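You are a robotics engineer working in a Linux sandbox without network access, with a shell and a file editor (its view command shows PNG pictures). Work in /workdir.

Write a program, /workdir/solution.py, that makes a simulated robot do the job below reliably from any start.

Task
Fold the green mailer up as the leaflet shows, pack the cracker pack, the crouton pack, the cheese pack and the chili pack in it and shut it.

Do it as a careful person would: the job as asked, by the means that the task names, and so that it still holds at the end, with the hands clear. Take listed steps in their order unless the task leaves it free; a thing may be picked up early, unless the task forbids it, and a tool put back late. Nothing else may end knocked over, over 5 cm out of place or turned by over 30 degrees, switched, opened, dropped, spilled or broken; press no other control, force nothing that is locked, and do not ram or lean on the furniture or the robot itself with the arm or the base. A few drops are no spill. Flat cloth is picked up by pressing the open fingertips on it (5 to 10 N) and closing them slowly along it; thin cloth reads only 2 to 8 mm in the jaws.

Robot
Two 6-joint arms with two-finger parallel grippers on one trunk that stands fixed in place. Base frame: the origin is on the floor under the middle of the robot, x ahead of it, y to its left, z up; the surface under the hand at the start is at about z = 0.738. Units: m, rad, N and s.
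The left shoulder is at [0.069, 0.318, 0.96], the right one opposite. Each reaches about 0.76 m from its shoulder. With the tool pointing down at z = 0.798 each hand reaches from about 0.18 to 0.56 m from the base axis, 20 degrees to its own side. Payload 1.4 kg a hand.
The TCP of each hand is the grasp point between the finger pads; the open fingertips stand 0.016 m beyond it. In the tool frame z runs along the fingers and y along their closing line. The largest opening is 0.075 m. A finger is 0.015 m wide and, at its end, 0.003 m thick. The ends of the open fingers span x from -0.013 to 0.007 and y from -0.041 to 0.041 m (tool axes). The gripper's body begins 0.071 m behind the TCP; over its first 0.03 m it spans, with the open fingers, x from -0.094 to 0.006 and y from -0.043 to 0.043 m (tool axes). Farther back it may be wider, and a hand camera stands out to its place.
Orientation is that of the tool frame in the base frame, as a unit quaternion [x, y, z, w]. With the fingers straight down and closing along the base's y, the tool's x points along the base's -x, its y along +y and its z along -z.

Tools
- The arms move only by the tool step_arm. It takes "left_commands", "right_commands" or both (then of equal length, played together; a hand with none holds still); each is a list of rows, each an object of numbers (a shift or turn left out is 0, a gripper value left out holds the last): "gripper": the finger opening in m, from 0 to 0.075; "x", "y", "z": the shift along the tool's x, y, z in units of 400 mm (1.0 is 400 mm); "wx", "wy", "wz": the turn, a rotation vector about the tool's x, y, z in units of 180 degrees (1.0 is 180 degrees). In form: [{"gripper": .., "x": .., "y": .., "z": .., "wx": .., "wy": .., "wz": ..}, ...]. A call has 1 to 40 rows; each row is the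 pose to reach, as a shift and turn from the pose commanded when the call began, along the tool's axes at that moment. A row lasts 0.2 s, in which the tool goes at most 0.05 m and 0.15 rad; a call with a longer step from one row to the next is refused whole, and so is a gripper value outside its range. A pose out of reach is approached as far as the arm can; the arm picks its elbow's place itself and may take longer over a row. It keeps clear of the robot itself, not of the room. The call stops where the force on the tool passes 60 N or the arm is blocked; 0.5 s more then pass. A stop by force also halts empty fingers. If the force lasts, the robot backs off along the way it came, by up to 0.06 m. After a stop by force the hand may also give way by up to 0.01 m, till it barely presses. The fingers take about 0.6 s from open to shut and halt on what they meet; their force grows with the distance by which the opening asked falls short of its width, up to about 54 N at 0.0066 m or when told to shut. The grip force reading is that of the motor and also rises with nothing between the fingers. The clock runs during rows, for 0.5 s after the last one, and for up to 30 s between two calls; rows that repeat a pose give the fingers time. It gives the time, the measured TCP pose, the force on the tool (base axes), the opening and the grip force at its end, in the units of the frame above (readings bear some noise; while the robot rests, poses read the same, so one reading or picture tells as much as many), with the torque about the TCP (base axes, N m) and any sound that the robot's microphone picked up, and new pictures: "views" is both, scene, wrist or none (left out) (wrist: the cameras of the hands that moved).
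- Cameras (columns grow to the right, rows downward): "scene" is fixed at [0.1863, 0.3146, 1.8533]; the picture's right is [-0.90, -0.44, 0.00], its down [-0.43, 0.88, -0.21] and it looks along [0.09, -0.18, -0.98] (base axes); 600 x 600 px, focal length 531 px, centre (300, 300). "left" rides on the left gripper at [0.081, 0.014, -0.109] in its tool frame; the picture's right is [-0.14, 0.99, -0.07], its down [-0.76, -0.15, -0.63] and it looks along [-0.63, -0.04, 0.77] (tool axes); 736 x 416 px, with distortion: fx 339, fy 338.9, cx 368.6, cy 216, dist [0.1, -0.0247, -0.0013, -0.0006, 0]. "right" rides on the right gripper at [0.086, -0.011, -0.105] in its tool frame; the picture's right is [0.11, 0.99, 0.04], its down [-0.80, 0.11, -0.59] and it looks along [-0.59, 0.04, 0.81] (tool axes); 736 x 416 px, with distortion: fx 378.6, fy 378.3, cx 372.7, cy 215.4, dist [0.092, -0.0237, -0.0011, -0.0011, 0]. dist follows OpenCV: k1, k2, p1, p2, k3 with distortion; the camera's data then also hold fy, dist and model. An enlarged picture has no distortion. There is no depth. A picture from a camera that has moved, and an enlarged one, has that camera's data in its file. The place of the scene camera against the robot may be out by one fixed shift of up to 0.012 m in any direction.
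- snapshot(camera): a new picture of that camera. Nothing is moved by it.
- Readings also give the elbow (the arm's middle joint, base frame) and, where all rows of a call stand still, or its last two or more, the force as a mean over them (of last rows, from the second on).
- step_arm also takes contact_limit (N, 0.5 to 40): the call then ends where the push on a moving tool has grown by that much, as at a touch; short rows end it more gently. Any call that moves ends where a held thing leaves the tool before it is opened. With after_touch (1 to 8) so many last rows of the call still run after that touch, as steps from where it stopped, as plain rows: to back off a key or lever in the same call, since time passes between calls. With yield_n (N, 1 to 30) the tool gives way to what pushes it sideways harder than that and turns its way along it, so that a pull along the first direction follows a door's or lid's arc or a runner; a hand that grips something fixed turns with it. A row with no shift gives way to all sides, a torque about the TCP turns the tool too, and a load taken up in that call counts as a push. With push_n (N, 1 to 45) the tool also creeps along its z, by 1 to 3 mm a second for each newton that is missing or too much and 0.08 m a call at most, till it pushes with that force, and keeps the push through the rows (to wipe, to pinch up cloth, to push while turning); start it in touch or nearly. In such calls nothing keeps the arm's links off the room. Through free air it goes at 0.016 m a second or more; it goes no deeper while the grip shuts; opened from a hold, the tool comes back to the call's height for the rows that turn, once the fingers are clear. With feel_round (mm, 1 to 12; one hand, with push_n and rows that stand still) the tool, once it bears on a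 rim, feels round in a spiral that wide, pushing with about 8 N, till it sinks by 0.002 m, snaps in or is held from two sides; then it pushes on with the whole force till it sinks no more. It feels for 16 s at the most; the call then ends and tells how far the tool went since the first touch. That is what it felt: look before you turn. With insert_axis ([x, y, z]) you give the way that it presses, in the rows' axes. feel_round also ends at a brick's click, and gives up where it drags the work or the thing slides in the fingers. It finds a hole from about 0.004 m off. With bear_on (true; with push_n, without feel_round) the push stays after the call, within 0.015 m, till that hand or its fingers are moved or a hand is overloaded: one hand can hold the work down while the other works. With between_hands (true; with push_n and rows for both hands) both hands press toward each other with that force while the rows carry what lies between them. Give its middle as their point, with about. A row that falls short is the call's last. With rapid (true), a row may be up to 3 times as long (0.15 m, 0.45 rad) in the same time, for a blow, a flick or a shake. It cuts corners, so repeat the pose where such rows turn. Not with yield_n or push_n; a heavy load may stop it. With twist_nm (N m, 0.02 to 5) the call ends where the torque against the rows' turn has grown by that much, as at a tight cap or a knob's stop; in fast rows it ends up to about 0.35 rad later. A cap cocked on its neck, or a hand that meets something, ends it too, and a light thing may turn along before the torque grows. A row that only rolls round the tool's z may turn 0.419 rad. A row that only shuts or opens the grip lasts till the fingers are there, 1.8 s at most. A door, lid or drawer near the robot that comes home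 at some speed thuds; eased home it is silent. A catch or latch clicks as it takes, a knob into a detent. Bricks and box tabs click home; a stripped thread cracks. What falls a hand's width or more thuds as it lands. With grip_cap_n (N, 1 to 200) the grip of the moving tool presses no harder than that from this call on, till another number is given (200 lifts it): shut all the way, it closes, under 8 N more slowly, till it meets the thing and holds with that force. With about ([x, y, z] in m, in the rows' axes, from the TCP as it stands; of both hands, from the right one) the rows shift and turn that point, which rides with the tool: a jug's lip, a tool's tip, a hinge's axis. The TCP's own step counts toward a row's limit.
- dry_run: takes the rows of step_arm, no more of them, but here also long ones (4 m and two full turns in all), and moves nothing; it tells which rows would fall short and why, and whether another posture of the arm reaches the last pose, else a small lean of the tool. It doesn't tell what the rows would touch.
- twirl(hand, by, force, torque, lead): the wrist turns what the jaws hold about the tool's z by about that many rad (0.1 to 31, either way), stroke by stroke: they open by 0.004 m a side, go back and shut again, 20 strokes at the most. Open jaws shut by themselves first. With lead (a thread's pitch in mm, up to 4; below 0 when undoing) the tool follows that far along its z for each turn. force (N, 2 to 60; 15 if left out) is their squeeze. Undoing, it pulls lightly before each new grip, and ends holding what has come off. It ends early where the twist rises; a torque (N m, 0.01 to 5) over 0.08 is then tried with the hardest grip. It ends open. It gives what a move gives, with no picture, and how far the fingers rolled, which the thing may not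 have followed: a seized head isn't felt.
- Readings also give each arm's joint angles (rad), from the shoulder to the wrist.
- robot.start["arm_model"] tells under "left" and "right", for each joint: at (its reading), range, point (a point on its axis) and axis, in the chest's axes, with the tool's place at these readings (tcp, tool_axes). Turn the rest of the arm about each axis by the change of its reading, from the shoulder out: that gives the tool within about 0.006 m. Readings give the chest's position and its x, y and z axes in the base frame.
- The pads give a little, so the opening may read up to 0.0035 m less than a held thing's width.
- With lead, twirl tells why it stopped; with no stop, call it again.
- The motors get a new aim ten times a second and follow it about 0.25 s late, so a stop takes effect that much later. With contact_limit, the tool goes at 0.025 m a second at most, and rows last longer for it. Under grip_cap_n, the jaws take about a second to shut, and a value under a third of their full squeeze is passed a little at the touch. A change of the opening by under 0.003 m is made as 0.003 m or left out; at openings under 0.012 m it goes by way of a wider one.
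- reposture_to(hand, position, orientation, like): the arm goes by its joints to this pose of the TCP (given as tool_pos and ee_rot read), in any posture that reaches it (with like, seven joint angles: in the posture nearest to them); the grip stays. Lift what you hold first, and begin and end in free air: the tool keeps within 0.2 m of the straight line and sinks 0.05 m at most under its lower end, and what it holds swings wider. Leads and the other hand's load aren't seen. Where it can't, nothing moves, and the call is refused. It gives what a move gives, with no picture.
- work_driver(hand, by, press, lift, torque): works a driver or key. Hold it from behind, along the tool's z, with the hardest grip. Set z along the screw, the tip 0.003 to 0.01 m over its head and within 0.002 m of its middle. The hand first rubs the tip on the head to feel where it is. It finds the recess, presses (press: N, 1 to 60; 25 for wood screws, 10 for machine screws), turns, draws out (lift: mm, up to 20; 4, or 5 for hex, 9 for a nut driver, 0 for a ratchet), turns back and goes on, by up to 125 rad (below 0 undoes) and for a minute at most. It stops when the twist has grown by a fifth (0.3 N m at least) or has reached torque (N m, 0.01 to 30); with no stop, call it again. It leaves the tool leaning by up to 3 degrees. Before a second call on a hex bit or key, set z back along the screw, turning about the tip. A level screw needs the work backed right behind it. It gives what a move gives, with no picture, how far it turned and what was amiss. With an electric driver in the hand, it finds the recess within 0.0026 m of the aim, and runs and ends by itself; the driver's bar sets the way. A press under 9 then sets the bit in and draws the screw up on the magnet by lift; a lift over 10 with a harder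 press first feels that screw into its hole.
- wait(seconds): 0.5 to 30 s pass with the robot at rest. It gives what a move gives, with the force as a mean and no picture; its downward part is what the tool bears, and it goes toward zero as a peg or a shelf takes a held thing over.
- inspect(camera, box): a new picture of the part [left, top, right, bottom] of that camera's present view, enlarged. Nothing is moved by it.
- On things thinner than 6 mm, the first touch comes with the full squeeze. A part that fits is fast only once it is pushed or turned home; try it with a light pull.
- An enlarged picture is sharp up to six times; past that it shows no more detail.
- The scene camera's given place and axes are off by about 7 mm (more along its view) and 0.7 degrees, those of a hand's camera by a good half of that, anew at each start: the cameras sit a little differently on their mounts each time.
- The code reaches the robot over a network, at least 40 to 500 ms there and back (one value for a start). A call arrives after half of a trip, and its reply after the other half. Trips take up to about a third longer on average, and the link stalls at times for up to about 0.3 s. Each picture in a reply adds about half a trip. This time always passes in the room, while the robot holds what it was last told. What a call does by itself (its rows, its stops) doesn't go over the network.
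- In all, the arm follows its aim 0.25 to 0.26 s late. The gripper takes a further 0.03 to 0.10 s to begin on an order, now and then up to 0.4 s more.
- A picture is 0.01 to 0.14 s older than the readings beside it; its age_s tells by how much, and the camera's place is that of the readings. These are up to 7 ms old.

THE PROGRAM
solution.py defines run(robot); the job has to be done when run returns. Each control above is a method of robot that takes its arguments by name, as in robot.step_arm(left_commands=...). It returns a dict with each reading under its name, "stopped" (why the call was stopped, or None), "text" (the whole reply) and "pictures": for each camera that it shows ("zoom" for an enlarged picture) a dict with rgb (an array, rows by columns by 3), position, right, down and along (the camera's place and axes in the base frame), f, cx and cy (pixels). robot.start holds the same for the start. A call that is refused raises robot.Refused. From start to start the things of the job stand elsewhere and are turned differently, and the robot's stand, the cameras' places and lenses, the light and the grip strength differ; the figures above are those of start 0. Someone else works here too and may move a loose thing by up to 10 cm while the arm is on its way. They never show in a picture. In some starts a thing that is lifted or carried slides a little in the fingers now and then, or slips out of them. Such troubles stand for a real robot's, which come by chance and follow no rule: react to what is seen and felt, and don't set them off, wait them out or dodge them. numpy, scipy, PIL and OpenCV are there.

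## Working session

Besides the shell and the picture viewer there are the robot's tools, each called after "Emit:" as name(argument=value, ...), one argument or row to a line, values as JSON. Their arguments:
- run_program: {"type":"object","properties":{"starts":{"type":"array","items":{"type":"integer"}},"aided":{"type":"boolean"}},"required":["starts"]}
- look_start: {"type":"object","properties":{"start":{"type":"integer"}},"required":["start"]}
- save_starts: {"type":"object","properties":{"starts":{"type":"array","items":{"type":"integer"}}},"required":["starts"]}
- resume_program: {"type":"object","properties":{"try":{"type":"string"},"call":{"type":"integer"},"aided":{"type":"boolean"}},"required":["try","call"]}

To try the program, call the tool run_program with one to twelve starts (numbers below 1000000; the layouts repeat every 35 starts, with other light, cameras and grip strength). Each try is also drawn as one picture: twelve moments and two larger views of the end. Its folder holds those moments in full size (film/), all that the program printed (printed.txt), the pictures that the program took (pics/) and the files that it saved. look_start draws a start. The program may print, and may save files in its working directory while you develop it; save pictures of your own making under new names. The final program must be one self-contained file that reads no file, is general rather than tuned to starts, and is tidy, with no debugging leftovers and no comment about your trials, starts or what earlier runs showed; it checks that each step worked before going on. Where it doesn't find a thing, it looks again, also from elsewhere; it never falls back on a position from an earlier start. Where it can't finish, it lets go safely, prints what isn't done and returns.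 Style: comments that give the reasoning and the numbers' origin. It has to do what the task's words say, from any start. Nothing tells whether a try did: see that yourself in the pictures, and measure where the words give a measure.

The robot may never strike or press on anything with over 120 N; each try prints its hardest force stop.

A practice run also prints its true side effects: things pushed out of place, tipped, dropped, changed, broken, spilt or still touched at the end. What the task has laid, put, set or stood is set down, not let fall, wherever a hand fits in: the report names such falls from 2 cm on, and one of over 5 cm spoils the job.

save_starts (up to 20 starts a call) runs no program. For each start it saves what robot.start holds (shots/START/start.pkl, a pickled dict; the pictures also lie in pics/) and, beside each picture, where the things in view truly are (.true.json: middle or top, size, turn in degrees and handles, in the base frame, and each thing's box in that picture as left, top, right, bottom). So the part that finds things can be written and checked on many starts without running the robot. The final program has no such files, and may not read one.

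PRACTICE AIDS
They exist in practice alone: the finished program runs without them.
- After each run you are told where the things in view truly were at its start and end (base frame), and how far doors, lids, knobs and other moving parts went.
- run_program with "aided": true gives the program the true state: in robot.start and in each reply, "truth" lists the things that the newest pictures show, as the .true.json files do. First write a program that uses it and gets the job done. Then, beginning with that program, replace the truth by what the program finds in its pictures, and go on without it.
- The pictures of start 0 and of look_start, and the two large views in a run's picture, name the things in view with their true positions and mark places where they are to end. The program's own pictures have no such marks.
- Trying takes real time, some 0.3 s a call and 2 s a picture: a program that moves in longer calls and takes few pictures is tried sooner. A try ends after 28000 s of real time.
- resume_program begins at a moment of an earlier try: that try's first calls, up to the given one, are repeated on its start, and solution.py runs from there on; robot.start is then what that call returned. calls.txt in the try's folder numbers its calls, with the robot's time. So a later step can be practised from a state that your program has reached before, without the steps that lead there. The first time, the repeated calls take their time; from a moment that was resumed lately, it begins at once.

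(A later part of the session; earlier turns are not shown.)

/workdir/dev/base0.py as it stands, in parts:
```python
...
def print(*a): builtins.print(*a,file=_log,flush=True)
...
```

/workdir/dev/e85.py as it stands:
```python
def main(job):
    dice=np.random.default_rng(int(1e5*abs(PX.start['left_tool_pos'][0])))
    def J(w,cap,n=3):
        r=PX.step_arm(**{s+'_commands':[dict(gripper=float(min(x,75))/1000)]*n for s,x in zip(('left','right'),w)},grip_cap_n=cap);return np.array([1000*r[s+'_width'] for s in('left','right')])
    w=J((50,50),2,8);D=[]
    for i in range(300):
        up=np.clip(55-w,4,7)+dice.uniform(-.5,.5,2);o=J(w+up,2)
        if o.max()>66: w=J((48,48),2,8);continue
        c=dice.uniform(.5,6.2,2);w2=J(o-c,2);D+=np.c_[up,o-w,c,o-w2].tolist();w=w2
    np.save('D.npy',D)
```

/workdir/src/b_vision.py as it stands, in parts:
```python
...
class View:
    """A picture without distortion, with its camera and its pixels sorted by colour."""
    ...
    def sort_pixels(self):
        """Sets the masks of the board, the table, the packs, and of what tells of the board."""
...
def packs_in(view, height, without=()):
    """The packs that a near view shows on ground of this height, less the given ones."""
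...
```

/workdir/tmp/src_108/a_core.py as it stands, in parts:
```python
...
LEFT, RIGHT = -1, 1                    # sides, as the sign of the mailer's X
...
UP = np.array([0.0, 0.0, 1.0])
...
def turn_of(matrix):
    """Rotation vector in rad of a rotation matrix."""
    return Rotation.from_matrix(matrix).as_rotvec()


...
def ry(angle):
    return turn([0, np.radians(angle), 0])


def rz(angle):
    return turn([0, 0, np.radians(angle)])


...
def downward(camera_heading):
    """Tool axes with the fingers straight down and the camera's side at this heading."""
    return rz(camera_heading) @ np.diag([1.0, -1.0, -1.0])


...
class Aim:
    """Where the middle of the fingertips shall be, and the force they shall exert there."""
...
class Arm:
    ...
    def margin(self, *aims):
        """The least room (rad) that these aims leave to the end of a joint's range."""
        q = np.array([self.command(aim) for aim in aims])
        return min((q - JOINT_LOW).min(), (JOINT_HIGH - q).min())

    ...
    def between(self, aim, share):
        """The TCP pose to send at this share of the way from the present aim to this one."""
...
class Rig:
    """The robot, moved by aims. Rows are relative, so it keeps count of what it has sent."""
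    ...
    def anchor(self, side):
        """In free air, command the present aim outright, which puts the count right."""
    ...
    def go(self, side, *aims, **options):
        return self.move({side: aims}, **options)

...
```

```bash
cd /workdir && T=1 V='jaws|set_down|^REAL|sweep' W=150 bash dev/sec.sh 110_57 tray packed | head -40; grep -n TABLE runs/110_start57/log.txt | sed 's/array//g'; cat src/e_pack.py
```

```text
CK tray #545 t=996 est(406.2 -1.6 -88.5) d(-2.2 -0.4 0.4 -0.5) tilt0 l=?/2 llw=8/0 rlw=6/0 
 #546 approach:11 l tip[-513 -320 103] off[1 2 2] w75 F[-1.6 -1.2 -4.5] d(0 -2 -1) rlw=6
   > 548 left hand : row 11 (row 11: the arm would meet the robot's body; short by 0.002 m an
 #549 pick:31 l tip[-489 -319 86] off[1 0 -1] w75 F[-0.1 -0.1 0.4] d(0 -2 -1) rlw=6
   > 550 left hand : row 1 (row 1: the arm would meet the robot's body; short by 0.006 m and 
 #551 pick:33 l tip[-490 -320 86] off[1 0 -1] w75 F[-0. 0. 0.5] d(0 -2 -1) rlw=6
   > 552 left hand : row 3 (row 3: the arm would meet the robot's body; short by 0.004 m and 
 #553 pick:46 l tip[-490 -320 86] off[0 0 0] w75 F[-0. -0. 0.1] d(0 -2 -1) rlw=6
   > 554 left hand : row 1 (row 1: the arm would meet the robot's body; short by 0.007 m and 
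 #555 approach:11 l tip[-490 -320 86] off[0 0 0] w75 F[-0. 0. 0.3] d(0 -2 -1) rlw=6
   > 557 left hand : row 1 (row 1: the arm would meet the robot's body; short by 0.003 m and 
 #558 pick:31 l tip[-490 -320 86] off[0 0 0] w75 F[0. 0. 0.4] d(0 -2 -1) rlw=6
   > 559 left hand : row 1 (row 1: the arm would meet the robot's body; short by 0.006 m and 
 #560 pick:33 l tip[-489 -320 86] off[1 0 -1] w75 F[-0. 0.1 0.5] d(0 -2 -1) rlw=6
   > 561 left hand : row 3 (row 3: the arm would meet the robot's body; short by 0.004 m and 
 #562 pick:46 l tip[-490 -321 87] off[0 -1 0] w75 F[0. 0.2 0.7] d(0 -2 -1) rlw=6
   > 563 left hand : row 1 (row 1: the arm would meet the robot's body; short by 0.006 m and 
 #564 approach:11 l tip[-490 -320 86] off[0 0 0] w75 F[-0. 0. -0.1] d(0 -2 -1) rlw=6
   > 566 left hand : row 1 (row 1: the arm would meet the robot's body; short by 0.003 m and 
 #567 pick:31 l tip[-490 -320 86] off[0 0 0] w75 F[-0. -0. 0.4] d(0 -2 -1) rlw=6
   > 568 left hand : row 1 (row 1: the arm would meet the robot's body; short by 0.007 m and 
 #569 pick:33 l tip[-490 -320 86] off[1 -1 0] w75 F[-0.1 0.1 0.2] d(0 -2 -1) rlw=6
   > 570 left hand : row 3 (row 3: the arm would meet the robot's body; short by 0.004 m and 
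 #571 pick:46 l tip[-491 -320 87] off[0 0 0] w75 F[-0.1 -0.1 -0.7] d(0 -2 -1) rlw=6
   > 572 left hand : row 1 (row 1: the arm would meet the robot's body; short by 0.007 m and 
 #573 approach:11 l tip[-490 -319 87] off[0 0 0] w75 F[-0.1 -0.2 -0.6] d(0 -2 -1) rlw=6
   > 575 left hand : row 1 (row 1: the arm would meet the robot's body; short by 0.004 m and 
 #576 pick:31 l tip[-490 -319 87] off[0 0 0] w75 F[-0.1 -0.1 -0.5] d(0 -2 -1) rlw=6
   > 577 left hand : row 1 (row 1: the arm would meet the robot's body; short by 0.007 m and 
 #578 pick:33 l tip[-490 -320 86] off[0 0 0] w75 F[0. -0.1 -0.1] d(0 -2 -1) rlw=6
   > 579 left hand : row 3 (row 3: the arm would meet the robot's body; short by 0.004 m and 
 #580 pick:46 l tip[-490 -320 86] off[0 0 0] w75 F[-0.1 -0.1 -0.5] d(0 -2 -1) rlw=6
   > 581 left hand : row 1 (row 1: the arm would meet the robot's body; short by 0.006 m and 
 #582 approach:11 l tip[-490 -320 86] off[0 0 0] w75 F[-0.1 -0.1 -0.5] d(0 -2 -1) rlw=6
   > 584 left hand : row 1 (row 1: the arm would meet the robot's body; short by 0.002 m and 
 #585 pick:31 l tip[-491 -320 86] off[-1 -1 0] w75 F[0.1 0.2 0.2] d(0 -2 -1) rlw=6
   > 586 left hand : row 1 (row 1: the arm would meet the robot's body; short by 0.007 m and 
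 #587 pick:33 l tip[-490 -320 86] off[0 0 0] w75 F[0. 0.1 -0.1] d(0 -2 -1) rlw=6
   > 588 left hand : row 3 (row 3: the arm would meet the robot's body; short by 0.004 m and 
 #589 pick:46 l tip[-490 -319 86] off[0 0 0] w75 F[0. -0.1 -0.3] d(0 -2 -1) rlw=6
5:TABLE [([168., 650.,  90.,  50.,  25.]), ([445., 409.,  74.,  82.,  58.]), ([ 340., -157.,  162.,   62.,   47.]), ([ 510., -192.,   90.,   65.,   60.])]
# ---------------------------------------------------------------- packing

class Packer(Folder):
    """Lays the packs flat in the tray, their lengths along it: the larger two at the back and
    the smaller two before them. That leaves room at the walls for the lid's wings and flap."""

    def berth(self, pack, side, column):
        """The aim that sets the pack down. Even the longest then ends 9 mm short of the wing.

        The hand leans toward the robot, or its wrist would meet the standing lid: in the back
        row by tilting the pack on its front edge. There it also leans to its own side, so that
        its pads hold the pack 3 mm that way from the tips."""
        if pack["endwise"]:
            return self.mailer.aim((37 * column, -21, BOARD + 5), rx(20) @ downward(-90))
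        edge = (42 * column - 3 * side, 57 - pack["width"], BOARD)
        return self.mailer.aim(edge + rx(20) @ (0, pack["width"] / 2, 5),
                               rx(20) @ ry(20 * side) @ downward(90 * side - 90))

    def stow(self, pack, column):
        """Carries the pack to its berth and marks it as stowed, unless it slips out on the way."""
        def hover(x, **more):
            tip = self.mailer.at(x, -25 * pack["endwise"], 88)
            return replace(self.berth(pack, side, column), tip=tip, pace=25, **more)

        side, _ = self.pick(pack, [(20, pack["endwise"])])
        arm = self.arms[side]
        rise = 80 if distance(pack, self.mailer) < 200 else 25
        if not (self.carry(pack, side, arm.aim.shifted(rise * UP), hover(210 * side, swing=True))
                and self.carry(pack, side, *[hover(40 * column)] * 2)):
            return
        self.measure([self.rig.view(hand) for hand in self.arms])
        berth = self.berth(pack, side, column)
        if not self.carry(pack, side, hover(40 * column),
                          *[berth.shifted(self.mailer.axes @ (0, -6, 28), pace=15)] * 2):
            return
        self.rig.settle(side)
        self.set_down(side, berth, arm.width + 12)
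        self.rig.go(side, hover(40 * column, grip=arm.aim.grip), hover(190 * side, grip=arm.aim.grip))
        pack.update(x=berth.tip[0], y=berth.tip[1], yaw=self.mailer["yaw"], stowed=True)

    def covers_floor(self, pack, views):
        """Whether some view shows mostly other than green board where the pack is to lie."""
        shapes = [pack.draw(view) * view.free for view in views]
        return any(np.sum(shape * (1 - view.mask)) > 0.55 * shape.sum() > 100
                   for shape, view in zip(shapes, views))

    def put_in(self, pack, column):
        for _ in range(6):
            pack["stowed"] = False
            if not self.in_tray(pack):
                self.square_up(45)
            try:
                self.stow(pack, column)
            except Trouble:
                if self.load or not self.in_tray(pack):
                    raise
                print("A pack slipped over the tray and can't be taken up again; it stays where it fell.")
                pack["fallen"] = True
            for side in self.arms:
                self.let_go(side)
            views = self.look(also=("lid",))
            if pack["fallen"] or pack["stowed"] and self.covers_floor(pack, views):
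                return
        raise Trouble("a pack won't stay in the fingers")

    def pack_up(self):
        self.packs.sort(key=lambda pack: -pack.area)
        for endwise, row in enumerate((self.packs[:2], self.packs[2:])):
            for column, pack in zip((LEFT, RIGHT), sorted(row, key=lambda pack: -pack["y"])):
                pack["endwise"] = endwise
                self.put_in(pack, column)
```

```bash
cd /workdir && cat src/a_core.py
```

```text
"""Folds the green mailer, packs the four packs in it and shuts it.

Lengths are in mm, forces in N and angles in degrees (joint angles in rad).
"""
import re
from contextlib import suppress
from copy import copy
from dataclasses import dataclass, replace
from functools import partial
from itertools import product

import cv2
import numpy as np
from scipy.optimize import least_squares
from scipy.spatial.transform import Rotation

LEFT, RIGHT = -1, 1                    # sides, as the sign of the mailer's X
SIDE_NAME = {LEFT: "left", RIGHT: "right"}
UP = np.array([0.0, 0.0, 1.0])


class Trouble(Exception):
    """A step can't be brought to its end."""


def turn(vector):
    """Rotation matrix of a rotation vector in rad."""
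    return cv2.Rodrigues(np.array(vector, float))[0]


def turn_of(matrix):
    """Rotation vector in rad of a rotation matrix."""
    return Rotation.from_matrix(matrix).as_rotvec()


def rx(angle):
    return turn([np.radians(angle), 0, 0])


def ry(angle):
    return turn([0, np.radians(angle), 0])


def rz(angle):
    return turn([0, 0, np.radians(angle)])


def cos(angle):
    return np.cos(np.radians(angle))


def sin(angle):
    return np.sin(np.radians(angle))


def heading(vector):
    return np.degrees(np.arctan2(vector[1], vector[0]))


def wrap(angle, period=360):
    return (angle + period / 2) % period - period / 2


def downward(camera_heading):
    """Tool axes with the fingers straight down and the camera's side at this heading."""
    return rz(camera_heading) @ np.diag([1.0, -1.0, -1.0])


# ---------------------------------------------------------------- the arms

# Link lengths and joint ranges as in robot.start["arm_model"], the ranges less 2 degrees.
SHOULDER_OUT, UPPER_ARM, FOREARM, WRIST_LINK, ELBOW_BEND = 20.0, 264.0, 252.3, 74.0, 0.2402
WRIST_TO_TIP = np.array([44.0, 0.0, 182.2])
TCP_TO_TIP = np.array([0.0, 0.0, 16.0])
RAIL = np.array([6.0, 0.0, -87.0])     # the edge of the rail that the fingers run on, from the tip
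JOINT_LOW = np.array([-2.5, -1.536, 0.33, -1.536, -1.536, -2.059])
JOINT_HIGH = np.array([2.5, 2.059, 3.054, 1.536, 1.536, 2.059])
# The joints act as springs toward their command (N mm per rad: motor torque over lag), so
# a force at the fingertips is made by commanding the joints that much past where they are.
JOINT_SPRING = np.array([78.0, 75.0, 75.0, 10.5, 10.5, 10.5]) * 1000
# What the readings leave out, its mean and its spread: the joints' zeros, their flex per metre
# of lever under the hand's weight, and the shift and turn of the arm's frame and of the camera.
ERROR_MEAN = np.r_[[0] * 6, [0.015] * 6, [0] * 4, -0.015, [0] * 7]
ERROR_SPREAD = np.repeat([0.012, 0.05, 0.015, 0.02, 3.0, 0.008, 3.5, 0.007], 3)
MID_REACH = (330, 0, -150)             # from the shoulder
ELBOW_ERROR = 0.15                     # the most that the frame's shift amounts to at the elbow


def hand_shape(opening, margin):
    """Corners of the two fingers, their rail, the wrist and the camera: tool axes, from the tip."""
    def solid(*cuts):
        return np.array([(x, y, z + margin) for z, left, right, near, far in cuts
                         for x in (left - margin, right + margin)
                         for y in (near - margin, far + margin)])

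    inner = opening / 2
    finger = solid((0, -5, 6, inner, inner + 3), (-70, -93, 6, inner, inner + 23),
                   (-87, -93, 6, inner, inner + 23))
    return (finger, finger * (1, -1, 1), solid((-87, -97, 6, -43, 43), (-104, -97, 6, -43, 43)),
            solid((-104, -73, -15, -29, 29), (-150, -104, 16, -60, 60), (-250, -104, 16, -60, 60)),
            solid((-105, 65, 100, -20, 20), (-140, 65, 100, -20, 20)))


@dataclass
class Aim:
    """Where the middle of the fingertips shall be, and the force they shall exert there."""
    tip: np.ndarray
    axes: np.ndarray
    force: np.ndarray = (0.0, 0.0, 0.0)
    grip: float = 0.0                  # opening
    pace: float = 30.0                 # travel per row of 0.2 s
    swing: bool = False                # go evenly by the joints, not in a straight line
    at: np.ndarray = (0.0, 0.0, 0.0)   # where on the hand the force acts, if not at the tips

    def shifted(self, by, **changes):
        return replace(self, tip=self.tip + by, **changes)


class Arm:
    """Kinematics of one arm, both as the readings have it and as it truly stands."""

    def __init__(self, side):
        self.side, self.name = side, SIDE_NAME[side]
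        self.shoulder = np.array([60.0, -300.0 * side, 960.0])
        self.trim = np.zeros(6)
        self.assume(0 * ERROR_SPREAD)
        self.read = self.width = self.squeeze = None
        self.sent = self.aim = self.adrift = self.lost_at = None

    def chain(self, q, at=(0, 0, 0)):
        """Tip and tool axes as read at joint angles q, and a hand's point's speed per joint."""
        plane = turn([0, 0, q[0]])
        place = self.shoulder + plane[:, 0] * SHOULDER_OUT
        pivots, spindles = [self.shoulder], [UP] + [plane[:, 1]] * 3
        for length, pitch in ((UPPER_ARM, q[1]), (FOREARM, q[1] + q[2] - ELBOW_BEND),
                              (WRIST_LINK, sum(q[1:4]))):
            pivots.append(place)
            place = place + length * (plane[:, 0] * np.sin(pitch) + UP * np.cos(pitch))
        wrist = plane @ turn([0, sum(q[1:4]), 0]) @ turn([q[4], 0, 0])
        axes = wrist @ turn([0, 0, q[5]])
        tip = place + axes @ WRIST_TO_TIP
        spindles += [wrist[:, 0], wrist[:, 2]]
        return tip, axes, np.cross(spindles, tip + axes @ at - np.array(pivots + [place, place]))

    def solve(self, tip, axes):
        """The inverse of chain. Out of reach, the elbow's angle comes out below its range."""
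        wrist = tip - axes @ WRIST_TO_TIP - self.shoulder
        bearing = np.arctan2(wrist[1], wrist[0])
        local = turn([0, 0, -bearing]) @ axes
        pitch = np.arctan2(local[0, 2], local[2, 2]) % (2 * np.pi)
        out = np.hypot(*wrist[:2]) - SHOULDER_OUT - WRIST_LINK * np.sin(pitch)
        up = wrist[2] - WRIST_LINK * np.cos(pitch)
        stretch = (out ** 2 + up ** 2 - UPPER_ARM ** 2 - FOREARM ** 2) / (2 * UPPER_ARM * FOREARM)
        bend = np.arccos(np.clip(stretch, -1, 1))
        lift = np.arctan2(out, up) - np.arctan2(FOREARM * np.sin(bend),
                                                UPPER_ARM + FOREARM * np.cos(bend))
        elbow = bend + ELBOW_BEND
        return np.array([bearing, lift, elbow, pitch - lift - elbow,
                         -np.arcsin(np.clip(local[1, 2], -1, 1)),
                         np.arctan2(local[1, 0], local[1, 1])])

    def assume(self, scores):
        """Sets the errors, each given in spreads from its mean. In the middle of its reach the tip
        is read about right, so the frame is shifted against what the joints' errors do there."""
        self.scores, self.error = scores, ERROR_MEAN + scores * ERROR_SPREAD
        q = self.solve(self.shoulder + MID_REACH, downward(180))
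        self.shift = (self.error[12:15] - self.slack(q) @ self.chain(q)[2]
                      - np.cross(self.error[15:18], MID_REACH))

    def slack(self, q):
        """How far the joints truly stand from their readings q."""
        return self.error[:6] - self.error[6:12] * self.chain(q)[2][:, 2] / 1000

    def fade(self, q):
        """The share of the frame's shift and turn that holds; it shrinks as the arm stretches."""
        pitches, links = (q[1], q[1] + q[2] - ELBOW_BEND), (UPPER_ARM, FOREARM)
        span = turn([0, 0, q[0]]) @ (np.sin(pitches) @ links, 0, np.cos(pitches) @ links)
        stretch = abs(self.shift @ span) / (UPPER_ARM * FOREARM) + 1e-9
        return np.clip(ELBOW_ERROR * np.sin(q[2] - ELBOW_BEND) / stretch, 0, 1)

    def place(self, q=None):
        """True tip and tool axes at the readings q (the latest if left out)."""
        q = self.read if q is None else q
        q = q + self.slack(q)
        (tip, axes, _), share = self.chain(q), self.fade(q)
        lean = turn(share * self.error[15:18])
        return self.shoulder + share * self.shift + lean @ (tip - self.shoulder), lean @ axes

    def camera(self, q, position, axes):
        """True place and axes of the hand's camera from those that its picture gives."""
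        read_tip, read_axes, _ = self.chain(q)
        tip, tool = self.place(q)
        return (tip + tool @ ((position - read_tip) @ read_axes + self.error[18:21]),
                tool @ turn(self.error[21:24]) @ read_axes.T @ axes)

    def command(self, aim):
        """Joint angles to command for an aim."""
        share = 1.0
        for _ in range(8):
            lean = turn(share * self.error[15:18])
            q = self.solve(self.shoulder + (aim.tip - self.shoulder - share * self.shift) @ lean,
                           lean.T @ aim.axes)
            share += 0.7 * (self.fade(q) - share)
            if share == 1:
                break
        return (q - self.slack(q - self.error[:6]) + self.trim
                + self.chain(q, aim.at)[2] @ aim.force / JOINT_SPRING)

    def margin(self, *aims):
        """The least room (rad) that these aims leave to the end of a joint's range."""
        q = np.array([self.command(aim) for aim in aims])
        return min((q - JOINT_LOW).min(), (JOINT_HIGH - q).min())

    def digging(self, aim, way):
        """How much harder the tip bears down for each N that holds it back on this way. As on a
        shovel, friction jams it on the table once this passes 1."""
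        speeds = self.chain(self.command(aim))[2]
        force = np.linalg.solve(speeds.T / JOINT_SPRING @ speeds, way)
        return -force[2] / (force @ way)

    def rows_to(self, aim):
        """How many rows the way from the present aim to this one takes."""
        q0, q1 = self.command(self.aim), self.command(aim)
        (tip0, axes0, _), (tip1, axes1, _) = self.chain(q0), self.chain(q1)
        angle = max(np.linalg.norm(turn_of(axes0.T @ axes1)), np.abs(q1 - q0).max() / 1.5)
        return int(max(np.linalg.norm(tip1 - tip0) / aim.pace, angle / 0.12)) + 1

    def between(self, aim, share):
        """The TCP pose to send at this share of the way from the present aim to this one."""
        old = self.aim
        if aim.swing:
            q = (1 - share) * self.command(old) + share * self.command(aim)
        else:
            q = self.command(Aim(old.tip + share * (aim.tip - old.tip),
                                 old.axes @ turn(share * turn_of(old.axes.T @ aim.axes)),
                                 old.force + share * np.subtract(aim.force, old.force),
                                 at=old.at + share * np.subtract(aim.at, old.at)))
        tip, axes, _ = self.chain(np.clip(q, JOINT_LOW, JOINT_HIGH))
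        return tip - axes @ TCP_TO_TIP, axes


class Rig:
    """The robot, moved by aims. Rows are relative, so it keeps count of what it has sent."""

    def __init__(self, robot):
        self.robot = robot
        self.arms = {side: Arm(side) for side in (LEFT, RIGHT)}
        self.clicks = 0
        self.note(robot.start)
        for arm in self.arms.values():
            self.adopt(arm)

    def note(self, reply):
        self.clicks += str(reply.get("heard")).count("click")
        for arm in self.arms.values():
            axes = Rotation.from_quat(reply[arm.name + "_ee_rot"]).as_matrix()
            tip = 1000 * np.array(reply[arm.name + "_tool_pos"]) + axes @ TCP_TO_TIP
            arm.read, arm.width = arm.solve(tip, axes), 1000 * reply[arm.name + "_width"]
            arm.squeeze = reply[arm.name + "_grasp_force"]
        return reply

    @staticmethod
    def adopt(arm, q=None):
        """Takes the joint angles q, or else those at which the arm stands, as its command."""
        arm.aim = Aim(*arm.place(q), grip=arm.aim.grip if arm.aim else arm.width)
        arm.trim *= 0
        arm.sent, arm.adrift = arm.between(arm.aim, 1), True

    def anchor(self, side):
        """In free air, command the present aim outright, which puts the count right."""
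        arm = self.arms[side]
        try:
            if arm.adrift:
                self.note(self.robot.reposture_to(
                    hand=arm.name, position=(arm.sent[0] / 1000).tolist(),
                    orientation=Rotation.from_matrix(arm.sent[1]).as_quat().tolist()))
            arm.adrift = False
        except self.robot.Refused:
            pass

    def restore(self, side):
        """Takes up again the aim, and with it the push, that a stop has wiped out."""
        arm = self.arms[side]
        aims, trim = {hand: [other.aim] for hand, other in self.arms.items()}, arm.trim.copy()
        self.adopt(arm)
        self.anchor(side)
        arm.trim = trim
        self.move(aims)

    def settle(self, side):
        """Friction and weight leave a free hand up to 7 mm off its aim; this trims that out."""
        arm = self.arms[side]
        for _ in range(3):
            if np.linalg.norm(arm.place()[0] - arm.aim.tip) < 1.5:
                break
            arm.trim = np.clip(arm.command(arm.aim) - arm.read, -0.025, 0.025)
            self.go(side, arm.aim)

    def go(self, side, *aims, **options):
        return self.move({side: aims}, **options)

    def move(self, paths, **options):
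        """Leads the hands through their lists of aims, in step. False if they were stopped."""
        arms = [self.arms[side] for side in paths]
        track, stages = [[(*arm.sent, arm.aim.grip) for arm in arms]], [0]
        for i in range(max(map(len, paths.values()))):
            pairs = [(arm, paths[arm.side][min(i, len(paths[arm.side]) - 1)]) for arm in arms]
            for arm, aim in pairs:
                arm.trim *= not aim.swing
            least = max(arm.rows_to(aim) for arm, aim in pairs)
            for count in range(least, 4 * least + 4):
                leg = [[(*arm.between(aim, k / count), aim.grip) for arm, aim in pairs]
                       for k in range(1, count + 1)]
                # A row may go 50 mm and 0.15 rad.
                if all(np.linalg.norm(b[0] - a[0]) < 48 and np.trace(a[1].T @ b[1]) > 2.979
                       for old, new in zip(track[-1:] + leg, leg) for a, b in zip(old, new)):
                    break
            else:
                raise Trouble("an arm has no smooth way to where it is needed")
            track += leg
            stages += [i] * count
            for arm, aim in pairs:
                arm.aim = replace(aim, swing=False)
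        for first in range(1, len(track), 40):
            commands = {}
            for arm, poses in zip(arms, zip(*track[first:first + 40])):
                start, frame = arm.sent
                commands[arm.name + "_commands"] = [
                    dict(zip(("x", "y", "z", "wx", "wy", "wz", "gripper"), map(float, (
                        *(tcp - start) @ frame / 400, *turn_of(frame.T @ axes) / np.pi,
                        np.clip(grip, 0, 75) / 1000)))) for tcp, axes, grip in poses]
                arm.sent = poses[-1][:2]
            reply = self.note(self.robot.step_arm(**commands, **options))
            # After a stop the command is where the arm stands, also that of an arm at rest; after
            # a row that would meet the robot itself, it is about that row.
            short = re.search(r"out of reach[^:]*: rows? (\d+)", reply["text"])
            if short or reply["stopped"]:
                for arm, (tcp, axes, _) in zip(arms, track[first + int(short[1]) - 2 if short else 0]):
                    self.adopt(arm, short and arm.solve(tcp + axes @ TCP_TO_TIP, axes))
                    self.anchor(arm.side)
                for side in self.arms.keys() - paths.keys() if reply["stopped"] else ():
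                    self.restore(side)
                # The robot stops where it loses a thing, or where a panel slides off one finger.
                row = re.search(r"stopped in row (\d+).*left the tool", reply["text"])
                if not row:
                    return False
                for arm in arms:
                    arm.lost_at = arm.place()[0]
                stage = stages[first + int(row[1]) - 1]
                return self.move({side: path[stage:] or path[-1:] for side, path in paths.items()},
                                 **options)
        return True

    def view(self, side):
        arm = self.arms[side]
        return View(self.robot.snapshot(camera=arm.name)["pictures"][arm.name], arm)

    def overview(self):
        return View(self.robot.snapshot(camera="scene")["pictures"]["scene"])
```

```bash
cd /workdir && sed -n 1,20p runs/110_start64/log.txt | cut -c1-130 | grep -v TABLE; ls runs/110_start64/pics | grep png | sed -n 26,50p | tr '\n' ' '; sed -n 78,84p runs/110_start64/calls.txt | cut -c1-300; sed -n 547,552p runs/110_start57/calls.txt | cut -c1-400
```

```text
 #1 survey:2 l tip[-355 -132 239] off[1 0 -3] w75 F[-0. 0.1 4.5] d(-31 133 146) 
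 #40 sweep:4 l tip[171 541 244] off[0 0 0] w75 F[-0. -0.2 -0.5] d(0 1 0) 
 #43 sweep:4 l tip[120 403 243] off[1 0 -1] w75 F[-0.1 -0. 0.8] d(0 1 0) 
 #46 sweep:4 l tip[-10 330 244] off[-1 -1 0] w75 F[0.2 0.2 -0.3] d(0 1 0) 
 #53 approach:11 r tip[-78 -186 86] off[0 2 2] w75 F[0.7 -1. -0.8] d(0 1 0) 
 #56 approach:11 l tip[218 100 79] off[0 -1 1] w75 F[0.4 -0.4 -1.5] d(0 1 0) 
 #58 approach:11 l tip[275 114 100] off[1 -1 0] w75 F[0.1 -0. -0.6] d(0 1 0) 
 #63 approach:11 r tip[-243 -268 99] off[1 3 1] w75 F[-0.4 0.2 1.1] d(0 1 0) 
 #66 approach:11 r tip[-391 -128 80] off[0 1 3] w75 F[0.3 -0.8 -2.1] d(0 1 0) 
 #68 approach:11 r tip[-390 -162 101] off[0 0 1] w75 F[-0.1 0. 0.4] d(0 1 0) 
 #73 approach:11 l tip[247 403 77] off[1 0 0] w75 F[-0.4 0.1 1.6] d(0 1 0) 
 #75 approach:11 l tip[233 382 100] off[0 0 0] w75 F[0. 0.1 0.6] d(0 1 0) 
   > LIMIT 80 right 0 [ 18.6  93.2  13.5   8.2   1.9 -79.8] go
 #80 approach:11 r tip[27 -283 40] off[-94 73 -24] w75 F[-10. 10.3 7.3] d(0 1 0) 
 #85 approach:11 l tip[369 313 77] off[-2 -1 0] w75 F[0.1 0.1 0.5] d(0 1 0) 
 #88 sweep:4 l tip[170 539 244] off[-1 -1 0] w75 F[0.1 0.3 1. ] d(0 1 0) 
 #91 sweep:4 l tip[120 404 244] off[1 1 0] w75 F[-0.2 -0.2 -0.1] d(0 1 0) 
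 #94 sweep:4 l tip[-9 331 244] off[0 0 0] w75 F[0.1 -0. 0.3] d(0 1 0) 
060_right.png 062_left.png 063_right.png 065_scene.png 067_right.png 072_left.png 074_left.png 077_left.png 081_right.png 085_right.png 087_right.png 090_right.png 093_left.png 096_left.png 098_left.png 102_right.png 105_right.png 108_left.png 112_left.png 113_right.png 115_left.png 116_right.png 119_left.png 120_right.png 122_left.png 78 160.3 s snapshot
79 164.5 s step_arm
80 171.0 s step_arm
81 171.4 s snapshot
82 178.8 s step_arm
83 179.2 s snapshot
84 182.0 s step_arm
547 999.9 s snapshot
548 1003.0 s step_arm
549 1003.8 s reposture_to
550 1004.6 s step_arm
551 1005.5 s reposture_to
552 1006.7 s step_arm
```

```bash
cd /workdir && python3 - <<'E'
import cv2,numpy as np
d='runs/110_start64/pics/'
ims=[cv2.resize(cv2.imread(d+n+'.png'),(552,312)) for n in ['065_scene','067_right','072_left','081_right','085_right','087_right','093_left','102_right','108_left']]
cv2.imwrite('tmp/z.jpg',np.vstack([np.hstack(ims[i:i+3]) for i in (0,3,6)]))
E
python3 - <<'E'
import pickle,zlib
for r in ('64','58','57'):
  for k in (1,2,4):
    try: T=pickle.loads(zlib.decompress(open('/workdir/runs/110_start%s/tb_%d.pkz'%(r,k),'rb').read()))['T']
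    except Exception as e: continue
    print(r,k,{n[:12]:[round(1000*x) for x in t['centre'][:2]] for n,t in T.items() if 'pack' in n or 'mailer' in n or k==1})
E
```

```text
Traceback (most recent call last):
  File "<stdin>", line 6, in <module>
KeyError: 'centre'
```

View /workdir/tmp/z.jpg

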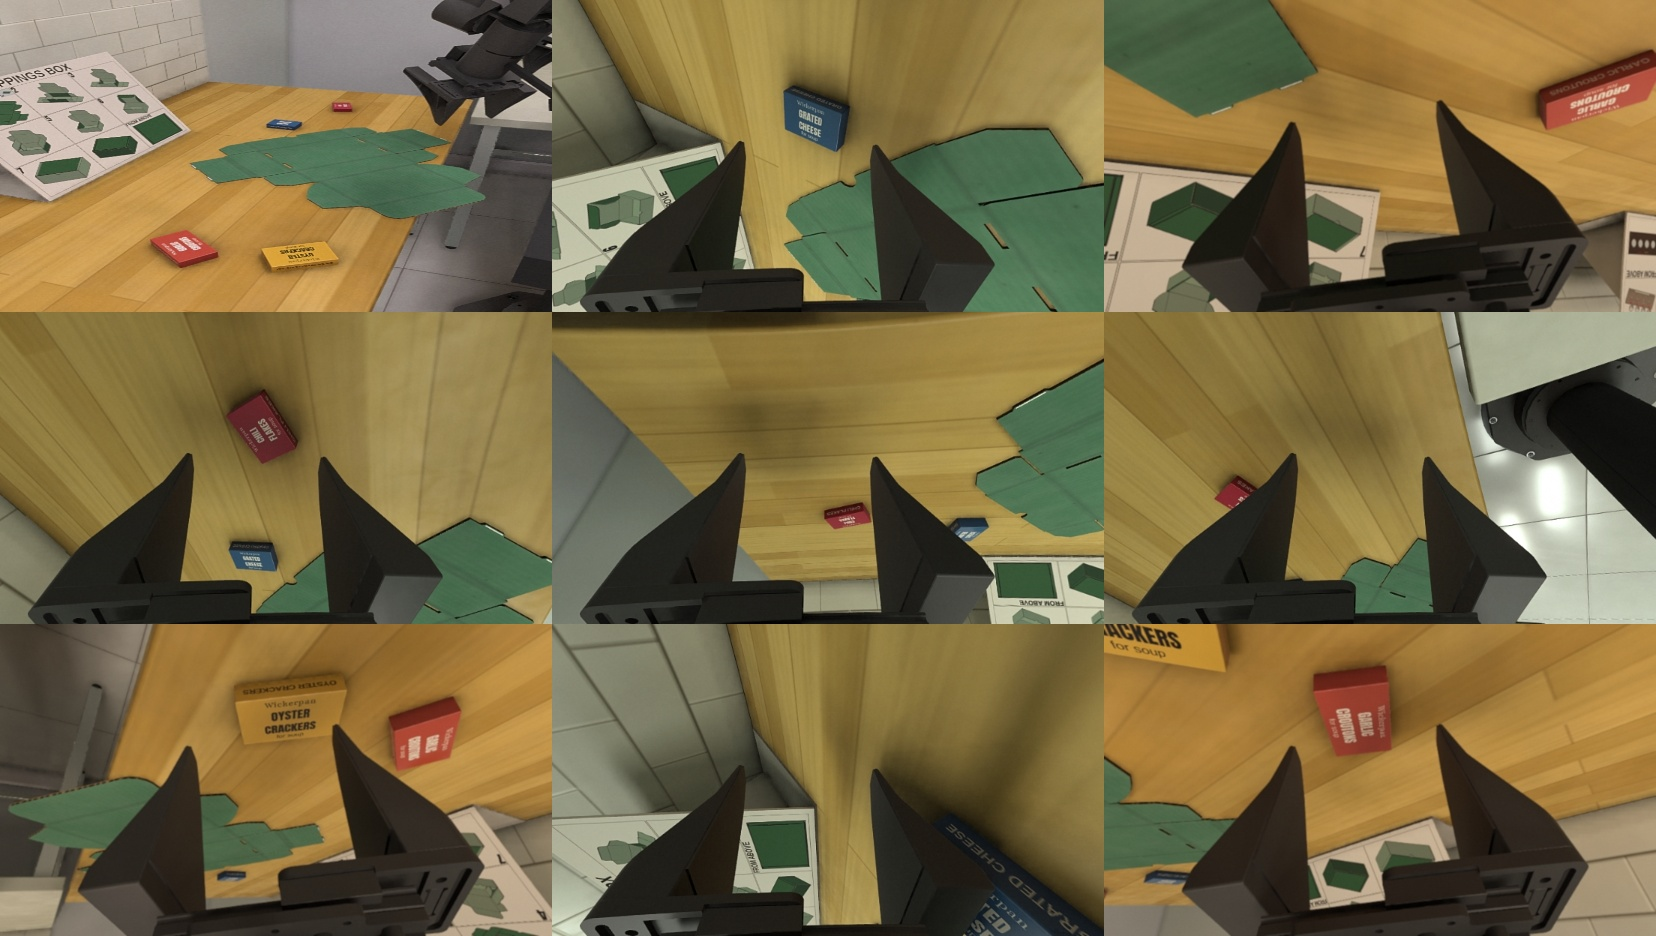

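```bash
cd /workdir && cat > tmp/t52.py <<'E'
import sys,glob,json,cv2,numpy as np
exec(''.join(open(f).read() for f in sorted(glob.glob('src/*.py'))))
def load(f):
    j=json.load(open(f[:-3]+'json'));j['rgb']=cv2.imread(f)[...,::-1]
    v=View(j);dark=cv2.dilate(cv2.morphologyEx(np.uint8(v.rgb.max(-1)<70),cv2.MORPH_OPEN,np.ones((15,15))),np.ones((9,9)))
    v.free*=1-dark;v.sort_pixels();return v
if __name__=='__main__':
  run,z=sys.argv[1],float(sys.argv[2]);rows=[]
  for n in sys.argv[3:]:
    v=load('runs/%s/pics/%s.png'%(run,n))
    a=v.rgb[...,::-1];b=np.dstack([v.vivid*255,v.tinted*255,v.free*80]).astype(np.uint8)
    print(n,[(round(p['x']),round(p['y']),round(p['yaw']),round(p['length']),round(p['width']),int(p['whole'])) for p in packs_in(v,z)])
    rows.append(np.vstack([cv2.resize(x,None,fx=.6,fy=.6,interpolation=cv2.INTER_AREA) for x in (a,b)]))
  cv2.imwrite('tmp/z.jpg',np.hstack(rows))
E
python3 - <<'E'
import pickle,zlib
for r in ('64','58','57'):
  for k in (1,2,4):
    try: d=pickle.loads(zlib.decompress(open('/workdir/runs/110_start%s/tb_%d.pkz'%(r,k),'rb').read()));T=d['T']
    except Exception as e: continue
    print(r,k,round(d['blank']['z']),{n[:12]:[round(1000*x) for x in t['centre'][:2]] for n,t in T.items() if ('pack' in n or 'mailer' in n) and 'centre' in t})
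E
ls runs/110_start64/pics | grep left.png | tr '\n' ' ' | sed 's/_left.png//g'; OMP_NUM_THREADS=1 python3 tmp/t52.py 110_start64 738 093_left 096_left 098_left 055_left
```

```text
64 1 736 {'green mailer': [684, 84], 'cracker pack': [389, 439], 'crouton pack': [521, 481], 'cheese pack': [684, -99], 'chili pack': [641, -298]}
64 2 736 {'green mailer': [684, 84], 'cracker pack': [389, 439], 'crouton pack': [521, 481], 'cheese pack': [685, -100], 'chili pack': [641, -298]}
64 4 736 {'green mailer': [684, 84], 'cracker pack': [389, 439], 'crouton pack': [521, 481], 'cheese pack': [685, -100], 'chili pack': [641, -298]}
58 1 732 {'green mailer': [669, 37], 'cracker pack': [314, 357], 'crouton pack': [647, -245], 'cheese pack': [293, -243], 'chili pack': [377, 408]}
58 2 732 {'green mailer': [669, 37], 'cracker pack': [314, 357], 'crouton pack': [647, -245], 'cheese pack': [293, -243], 'chili pack': [377, 408]}
58 4 732 {'green mailer': [669, 37], 'cracker pack': [314, 357], 'crouton pack': [647, -245], 'cheese pack': [293, -243], 'chili pack': [377, 408]}
57 1 751 {'green mailer': [561, 60], 'cracker pack': [99, 518], 'crouton pack': [443, 408], 'cheese pack': [509, -196], 'chili pack': [340, -155]}
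000 008 010 013 016 018 021 023 026 052 055 059 062 072 074 077 093 096 098 108 112 115 119 122 134 136 139 148 151 154 157 161 164 187 190 192 195 198 207 210 213 216 093_left [(520, 480, 152, 78, 50, 1)]
096_left [(520, 480, 152, 77, 50, 1)]
098_left [(520, 475, 152, 78, 51, 1)]
055_left [(518, 474, 153, 79, 51, 1)]
```

View /workdir/tmp/z.jpg

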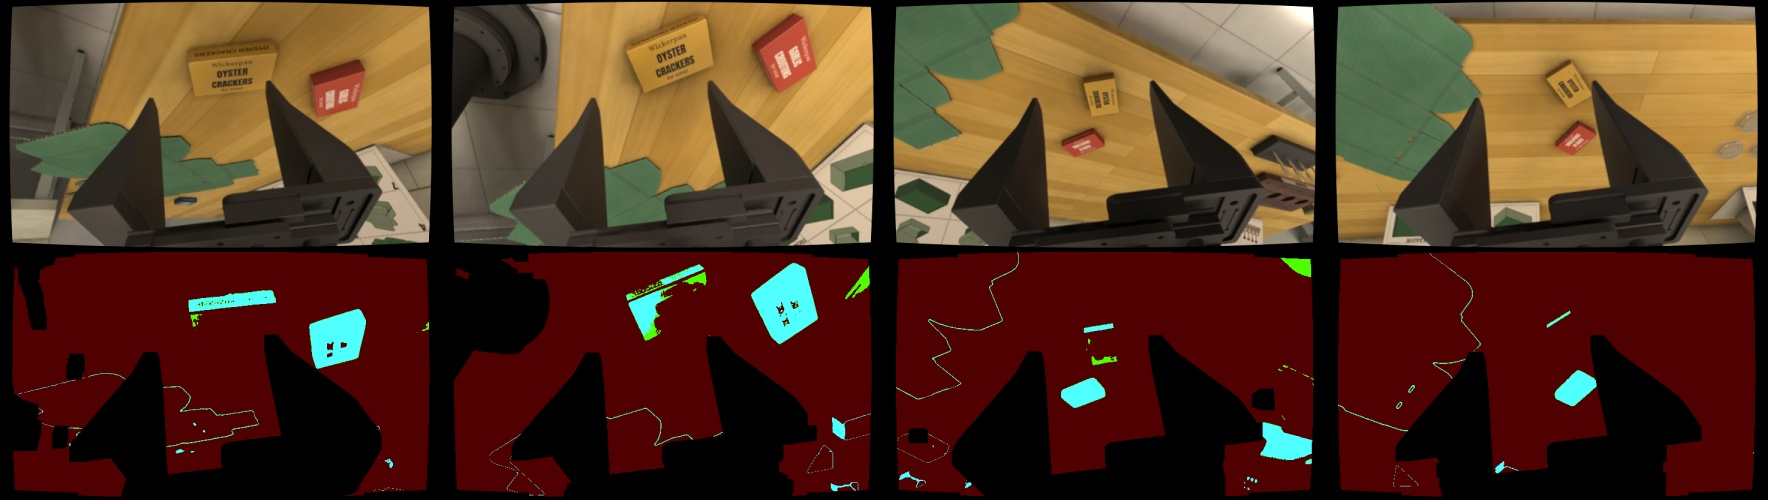

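```bash
cd /workdir && cp -r src tmp/src_110 && cat src/a_core.py > solution.py && cat >> solution.py <<'E'

import pickle
def run(robot):
    rig = Rig(robot); out = []
    dice = np.random.default_rng(int(1e4*robot.start["left_tool_pos"][0]) % 1000)
    for side in (LEFT, RIGHT):
        arm = rig.arms[side]
        def look(b):
            axes = rz(-side * b) @ downward(180)
            return Aim(arm.shoulder - 215 * axes[:, 0] + 20 * UP, axes, grip=75, swing=True, pace=40)
        rig.go(side, look(15)); rig.anchor(side)
        for k in range(14):
            for _ in range(1000):
                axes = rz(dice.uniform(0, 360)) @ ry(dice.choice([0, 20, 20, 38, -15])) @ downward(0)
                a = Aim(np.array([260, -side * 600., 900]), axes, grip=75, swing=True, pace=40)
                if arm.margin(a, replace(a, tip=np.array([100, -side * 520., 760]))) > 0.1: break
            if not rig.go(side, a, a): print('blocked'); continue
            for j in range(9):
                goal = replace(a, tip=np.array([dice.uniform(0, 230), -side * dice.uniform(380, 520), 750]), swing=False)
                mid = replace(goal, tip=goal.tip + (0, -side * 130, 0))
                start, frame = arm.sent
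                poses = [arm.between(mid, s) for s in np.linspace(0, 1, 9)[1:]]
                old = arm.aim; arm.aim = mid
                poses += [arm.between(goal, s) for s in np.linspace(0, 1, 33)[1:]]
                arm.aim = old
                rows = [dict(zip(("x", "y", "z", "wx", "wy", "wz"), map(float, (*(t - start) @ frame / 400, *turn_of(frame.T @ x) / np.pi)))) for t, x in poses]
                try: text = robot.dry_run(**{arm.name + "_commands": rows})["text"]
                except robot.Refused as e: text = 'refused ' + str(e)
                out.append((side, poses, text))
        rig.go(side, look(15))
    pickle.dump(out, open('probe.pkl', 'wb'))
    print(out[0][2][:500]); print(out[5][2][:500])
E
```

```text
(no output)
```

Emit:
run_program(
  starts=[57],
  aided=true,
)

```text
start 57: the program ran to its end; ended at 128 s after 286 calls; force stops 0; side effects: none; picture: runs/111_start57/film.png
truly, at the start (base frame, m): green mailer middle [0.293, 0.141, 0.751], turned -107.0 degrees; cracker pack middle [0.099, 0.518, 0.758], turned -30.0 degrees; green mailer inside top [0.297, 0.14, 0.753], turned -107.0 degrees; crouton pack middle [0.443, 0.408, 0.758], turned 74.0 degrees; cheese pack middle [0.509, -0.196, 0.758], turned 80.0 degrees; chili pack middle [0.34, -0.155, 0.758], turned 165.0 degrees; green mailer right outer wall middle [0.254, 0.012, 0.751], turned to 0.0 degrees (shut 90.0, open 0.0); green mailer right wall top middle [0.243, -0.021, 0.751], turned to 0.0 degrees (shut 90.0, open 0.0); green mailer right inner wall middle [0.234, -0.054, 0.751], turned to 0.0 degrees (shut 90.0, open 0.0); green mailer right back ear middle [0.346, -0.009, 0.751], turned to 0.0 degrees (shut 90.0, open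 0.0); green mailer right front ear middle [0.165, 0.046, 0.751], turned to -0.0 degrees (shut 90.0, open 0.0); green mailer back wall middle [0.385, 0.114, 0.751], turned to -0.0 degrees (shut 90.0, open 0.0); green mailer right lid wing middle [0.442, -0.025, 0.751], turned to 0.0 degrees (shut 90.0, open 0.0); green mailer front wall middle [0.202, 0.169, 0.751], turned to 0.0 degrees (shut 90.0, open 0.0); green mailer lid middle [0.474, 0.086, 0.751], turned to -0.0 degrees (shut 90.0, open 0.0); green mailer left front ear middle [0.24, 0.292, 0.751], turned to -0.0 degrees (shut 90.0, open 0.0)
truly, at the end (base frame, m): green mailer middle [0.293, 0.141, 0.751], turned -107.0 degrees; cracker pack middle [0.099, 0.518, 0.758], turned -30.0 degrees; green mailer inside top [0.297, 0.14, 0.753], turned -107.0 degrees; crouton pack middle [0.443, 0.408, 0.758], turned 74.0 degrees; cheese pack middle [0.509, -0.196, 0.758], turned 80.0 degrees; chili pack middle [0.34, -0.155, 0.758], turned 165.0 degrees; green mailer left front ear middle [0.24, 0.292, 0.751], turned to -0.0 degrees (shut 90.0, open 0.0); green mailer left inner wall middle [0.352, 0.337, 0.751], turned to 0.0 degrees (shut 90.0, open 0.0); green mailer left wall top middle [0.342, 0.304, 0.751], turned to 0.0 degrees (shut 90.0, open 0.0); green mailer left outer wall middle [0.332, 0.271, 0.751], turned to 0.0 degrees (shut 90.0, open 0.0); green mailer left back ear middle [0.421, 0.237, 0.751], turned to 0.0 degrees (shut 90.0, open 0.0); green mailer front wall middle [0.202, 0.169, 0.751], turned to 0.0 degrees (shut 90.0, open 0.0); green mailer back wall middle [0.385, 0.114, 0.751], turned to -0.0 degrees (shut 90.0, open 0.0); green mailer left lid wing middle [0.509, 0.196, 0.751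], turned to 0.0 degrees (shut 90.0, open 0.0); green mailer right inner wall middle [0.234, -0.054, 0.751], turned to 0.0 degrees (shut 90.0, open 0.0); green mailer right front ear middle [0.165, 0.046, 0.751], turned to -0.0 degrees (shut 90.0, open 0.0)
truly, parts that move: green mailer right outer wall turns from 90 (shut) to 0 (open) degrees: 0 at the start, 0 to 0 on the way, 0 at the end; green mailer right wall top turns from 90 (shut) to 0 (open) degrees: 0 at the start, 0 to 0 on the way, 0 at the end; green mailer right inner wall turns from 90 (shut) to 0 (open) degrees: 0 at the start, 0 to 0 on the way, 0 at the end; green mailer right back ear turns from 90 (shut) to 0 (open) degrees: 0 at the start, 0 to 0 on the way, 0 at the end; green mailer right front ear turns from 90 (shut) to 0 (open) degrees: -0 at the start, -0 to -0 on the way, -0 at the end; green mailer back wall turns from 90 (shut) to 0 (open) degrees: -0 at the start, -0 to -0 on the way, -0 at the end; green mailer right lid wing turns from 90 (shut) to 0 (open) degrees: 0 at the start, 0 to 0 on the way, 0 at the end; green mailer front wall turns from 90 (shut) to 0 (open) degrees: 0 at the start, 0 to 0 on the way, 0 at the end
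left hand would fall short: row 8, 9, 10, 11, 12, 13, 14, 15, 16, 17, 18, 19, 20, 21, 22, 23, 24, 25, 26, 27, 28, 29, 30, 31, 32, 33, 34, 35, 36, 37, 38, 39, 40 (row 8: the arm would meet the robot's body; short by 0.022 m and 0.0 rad; no clear posture reaches the last pose from here)
every row is in reach
```

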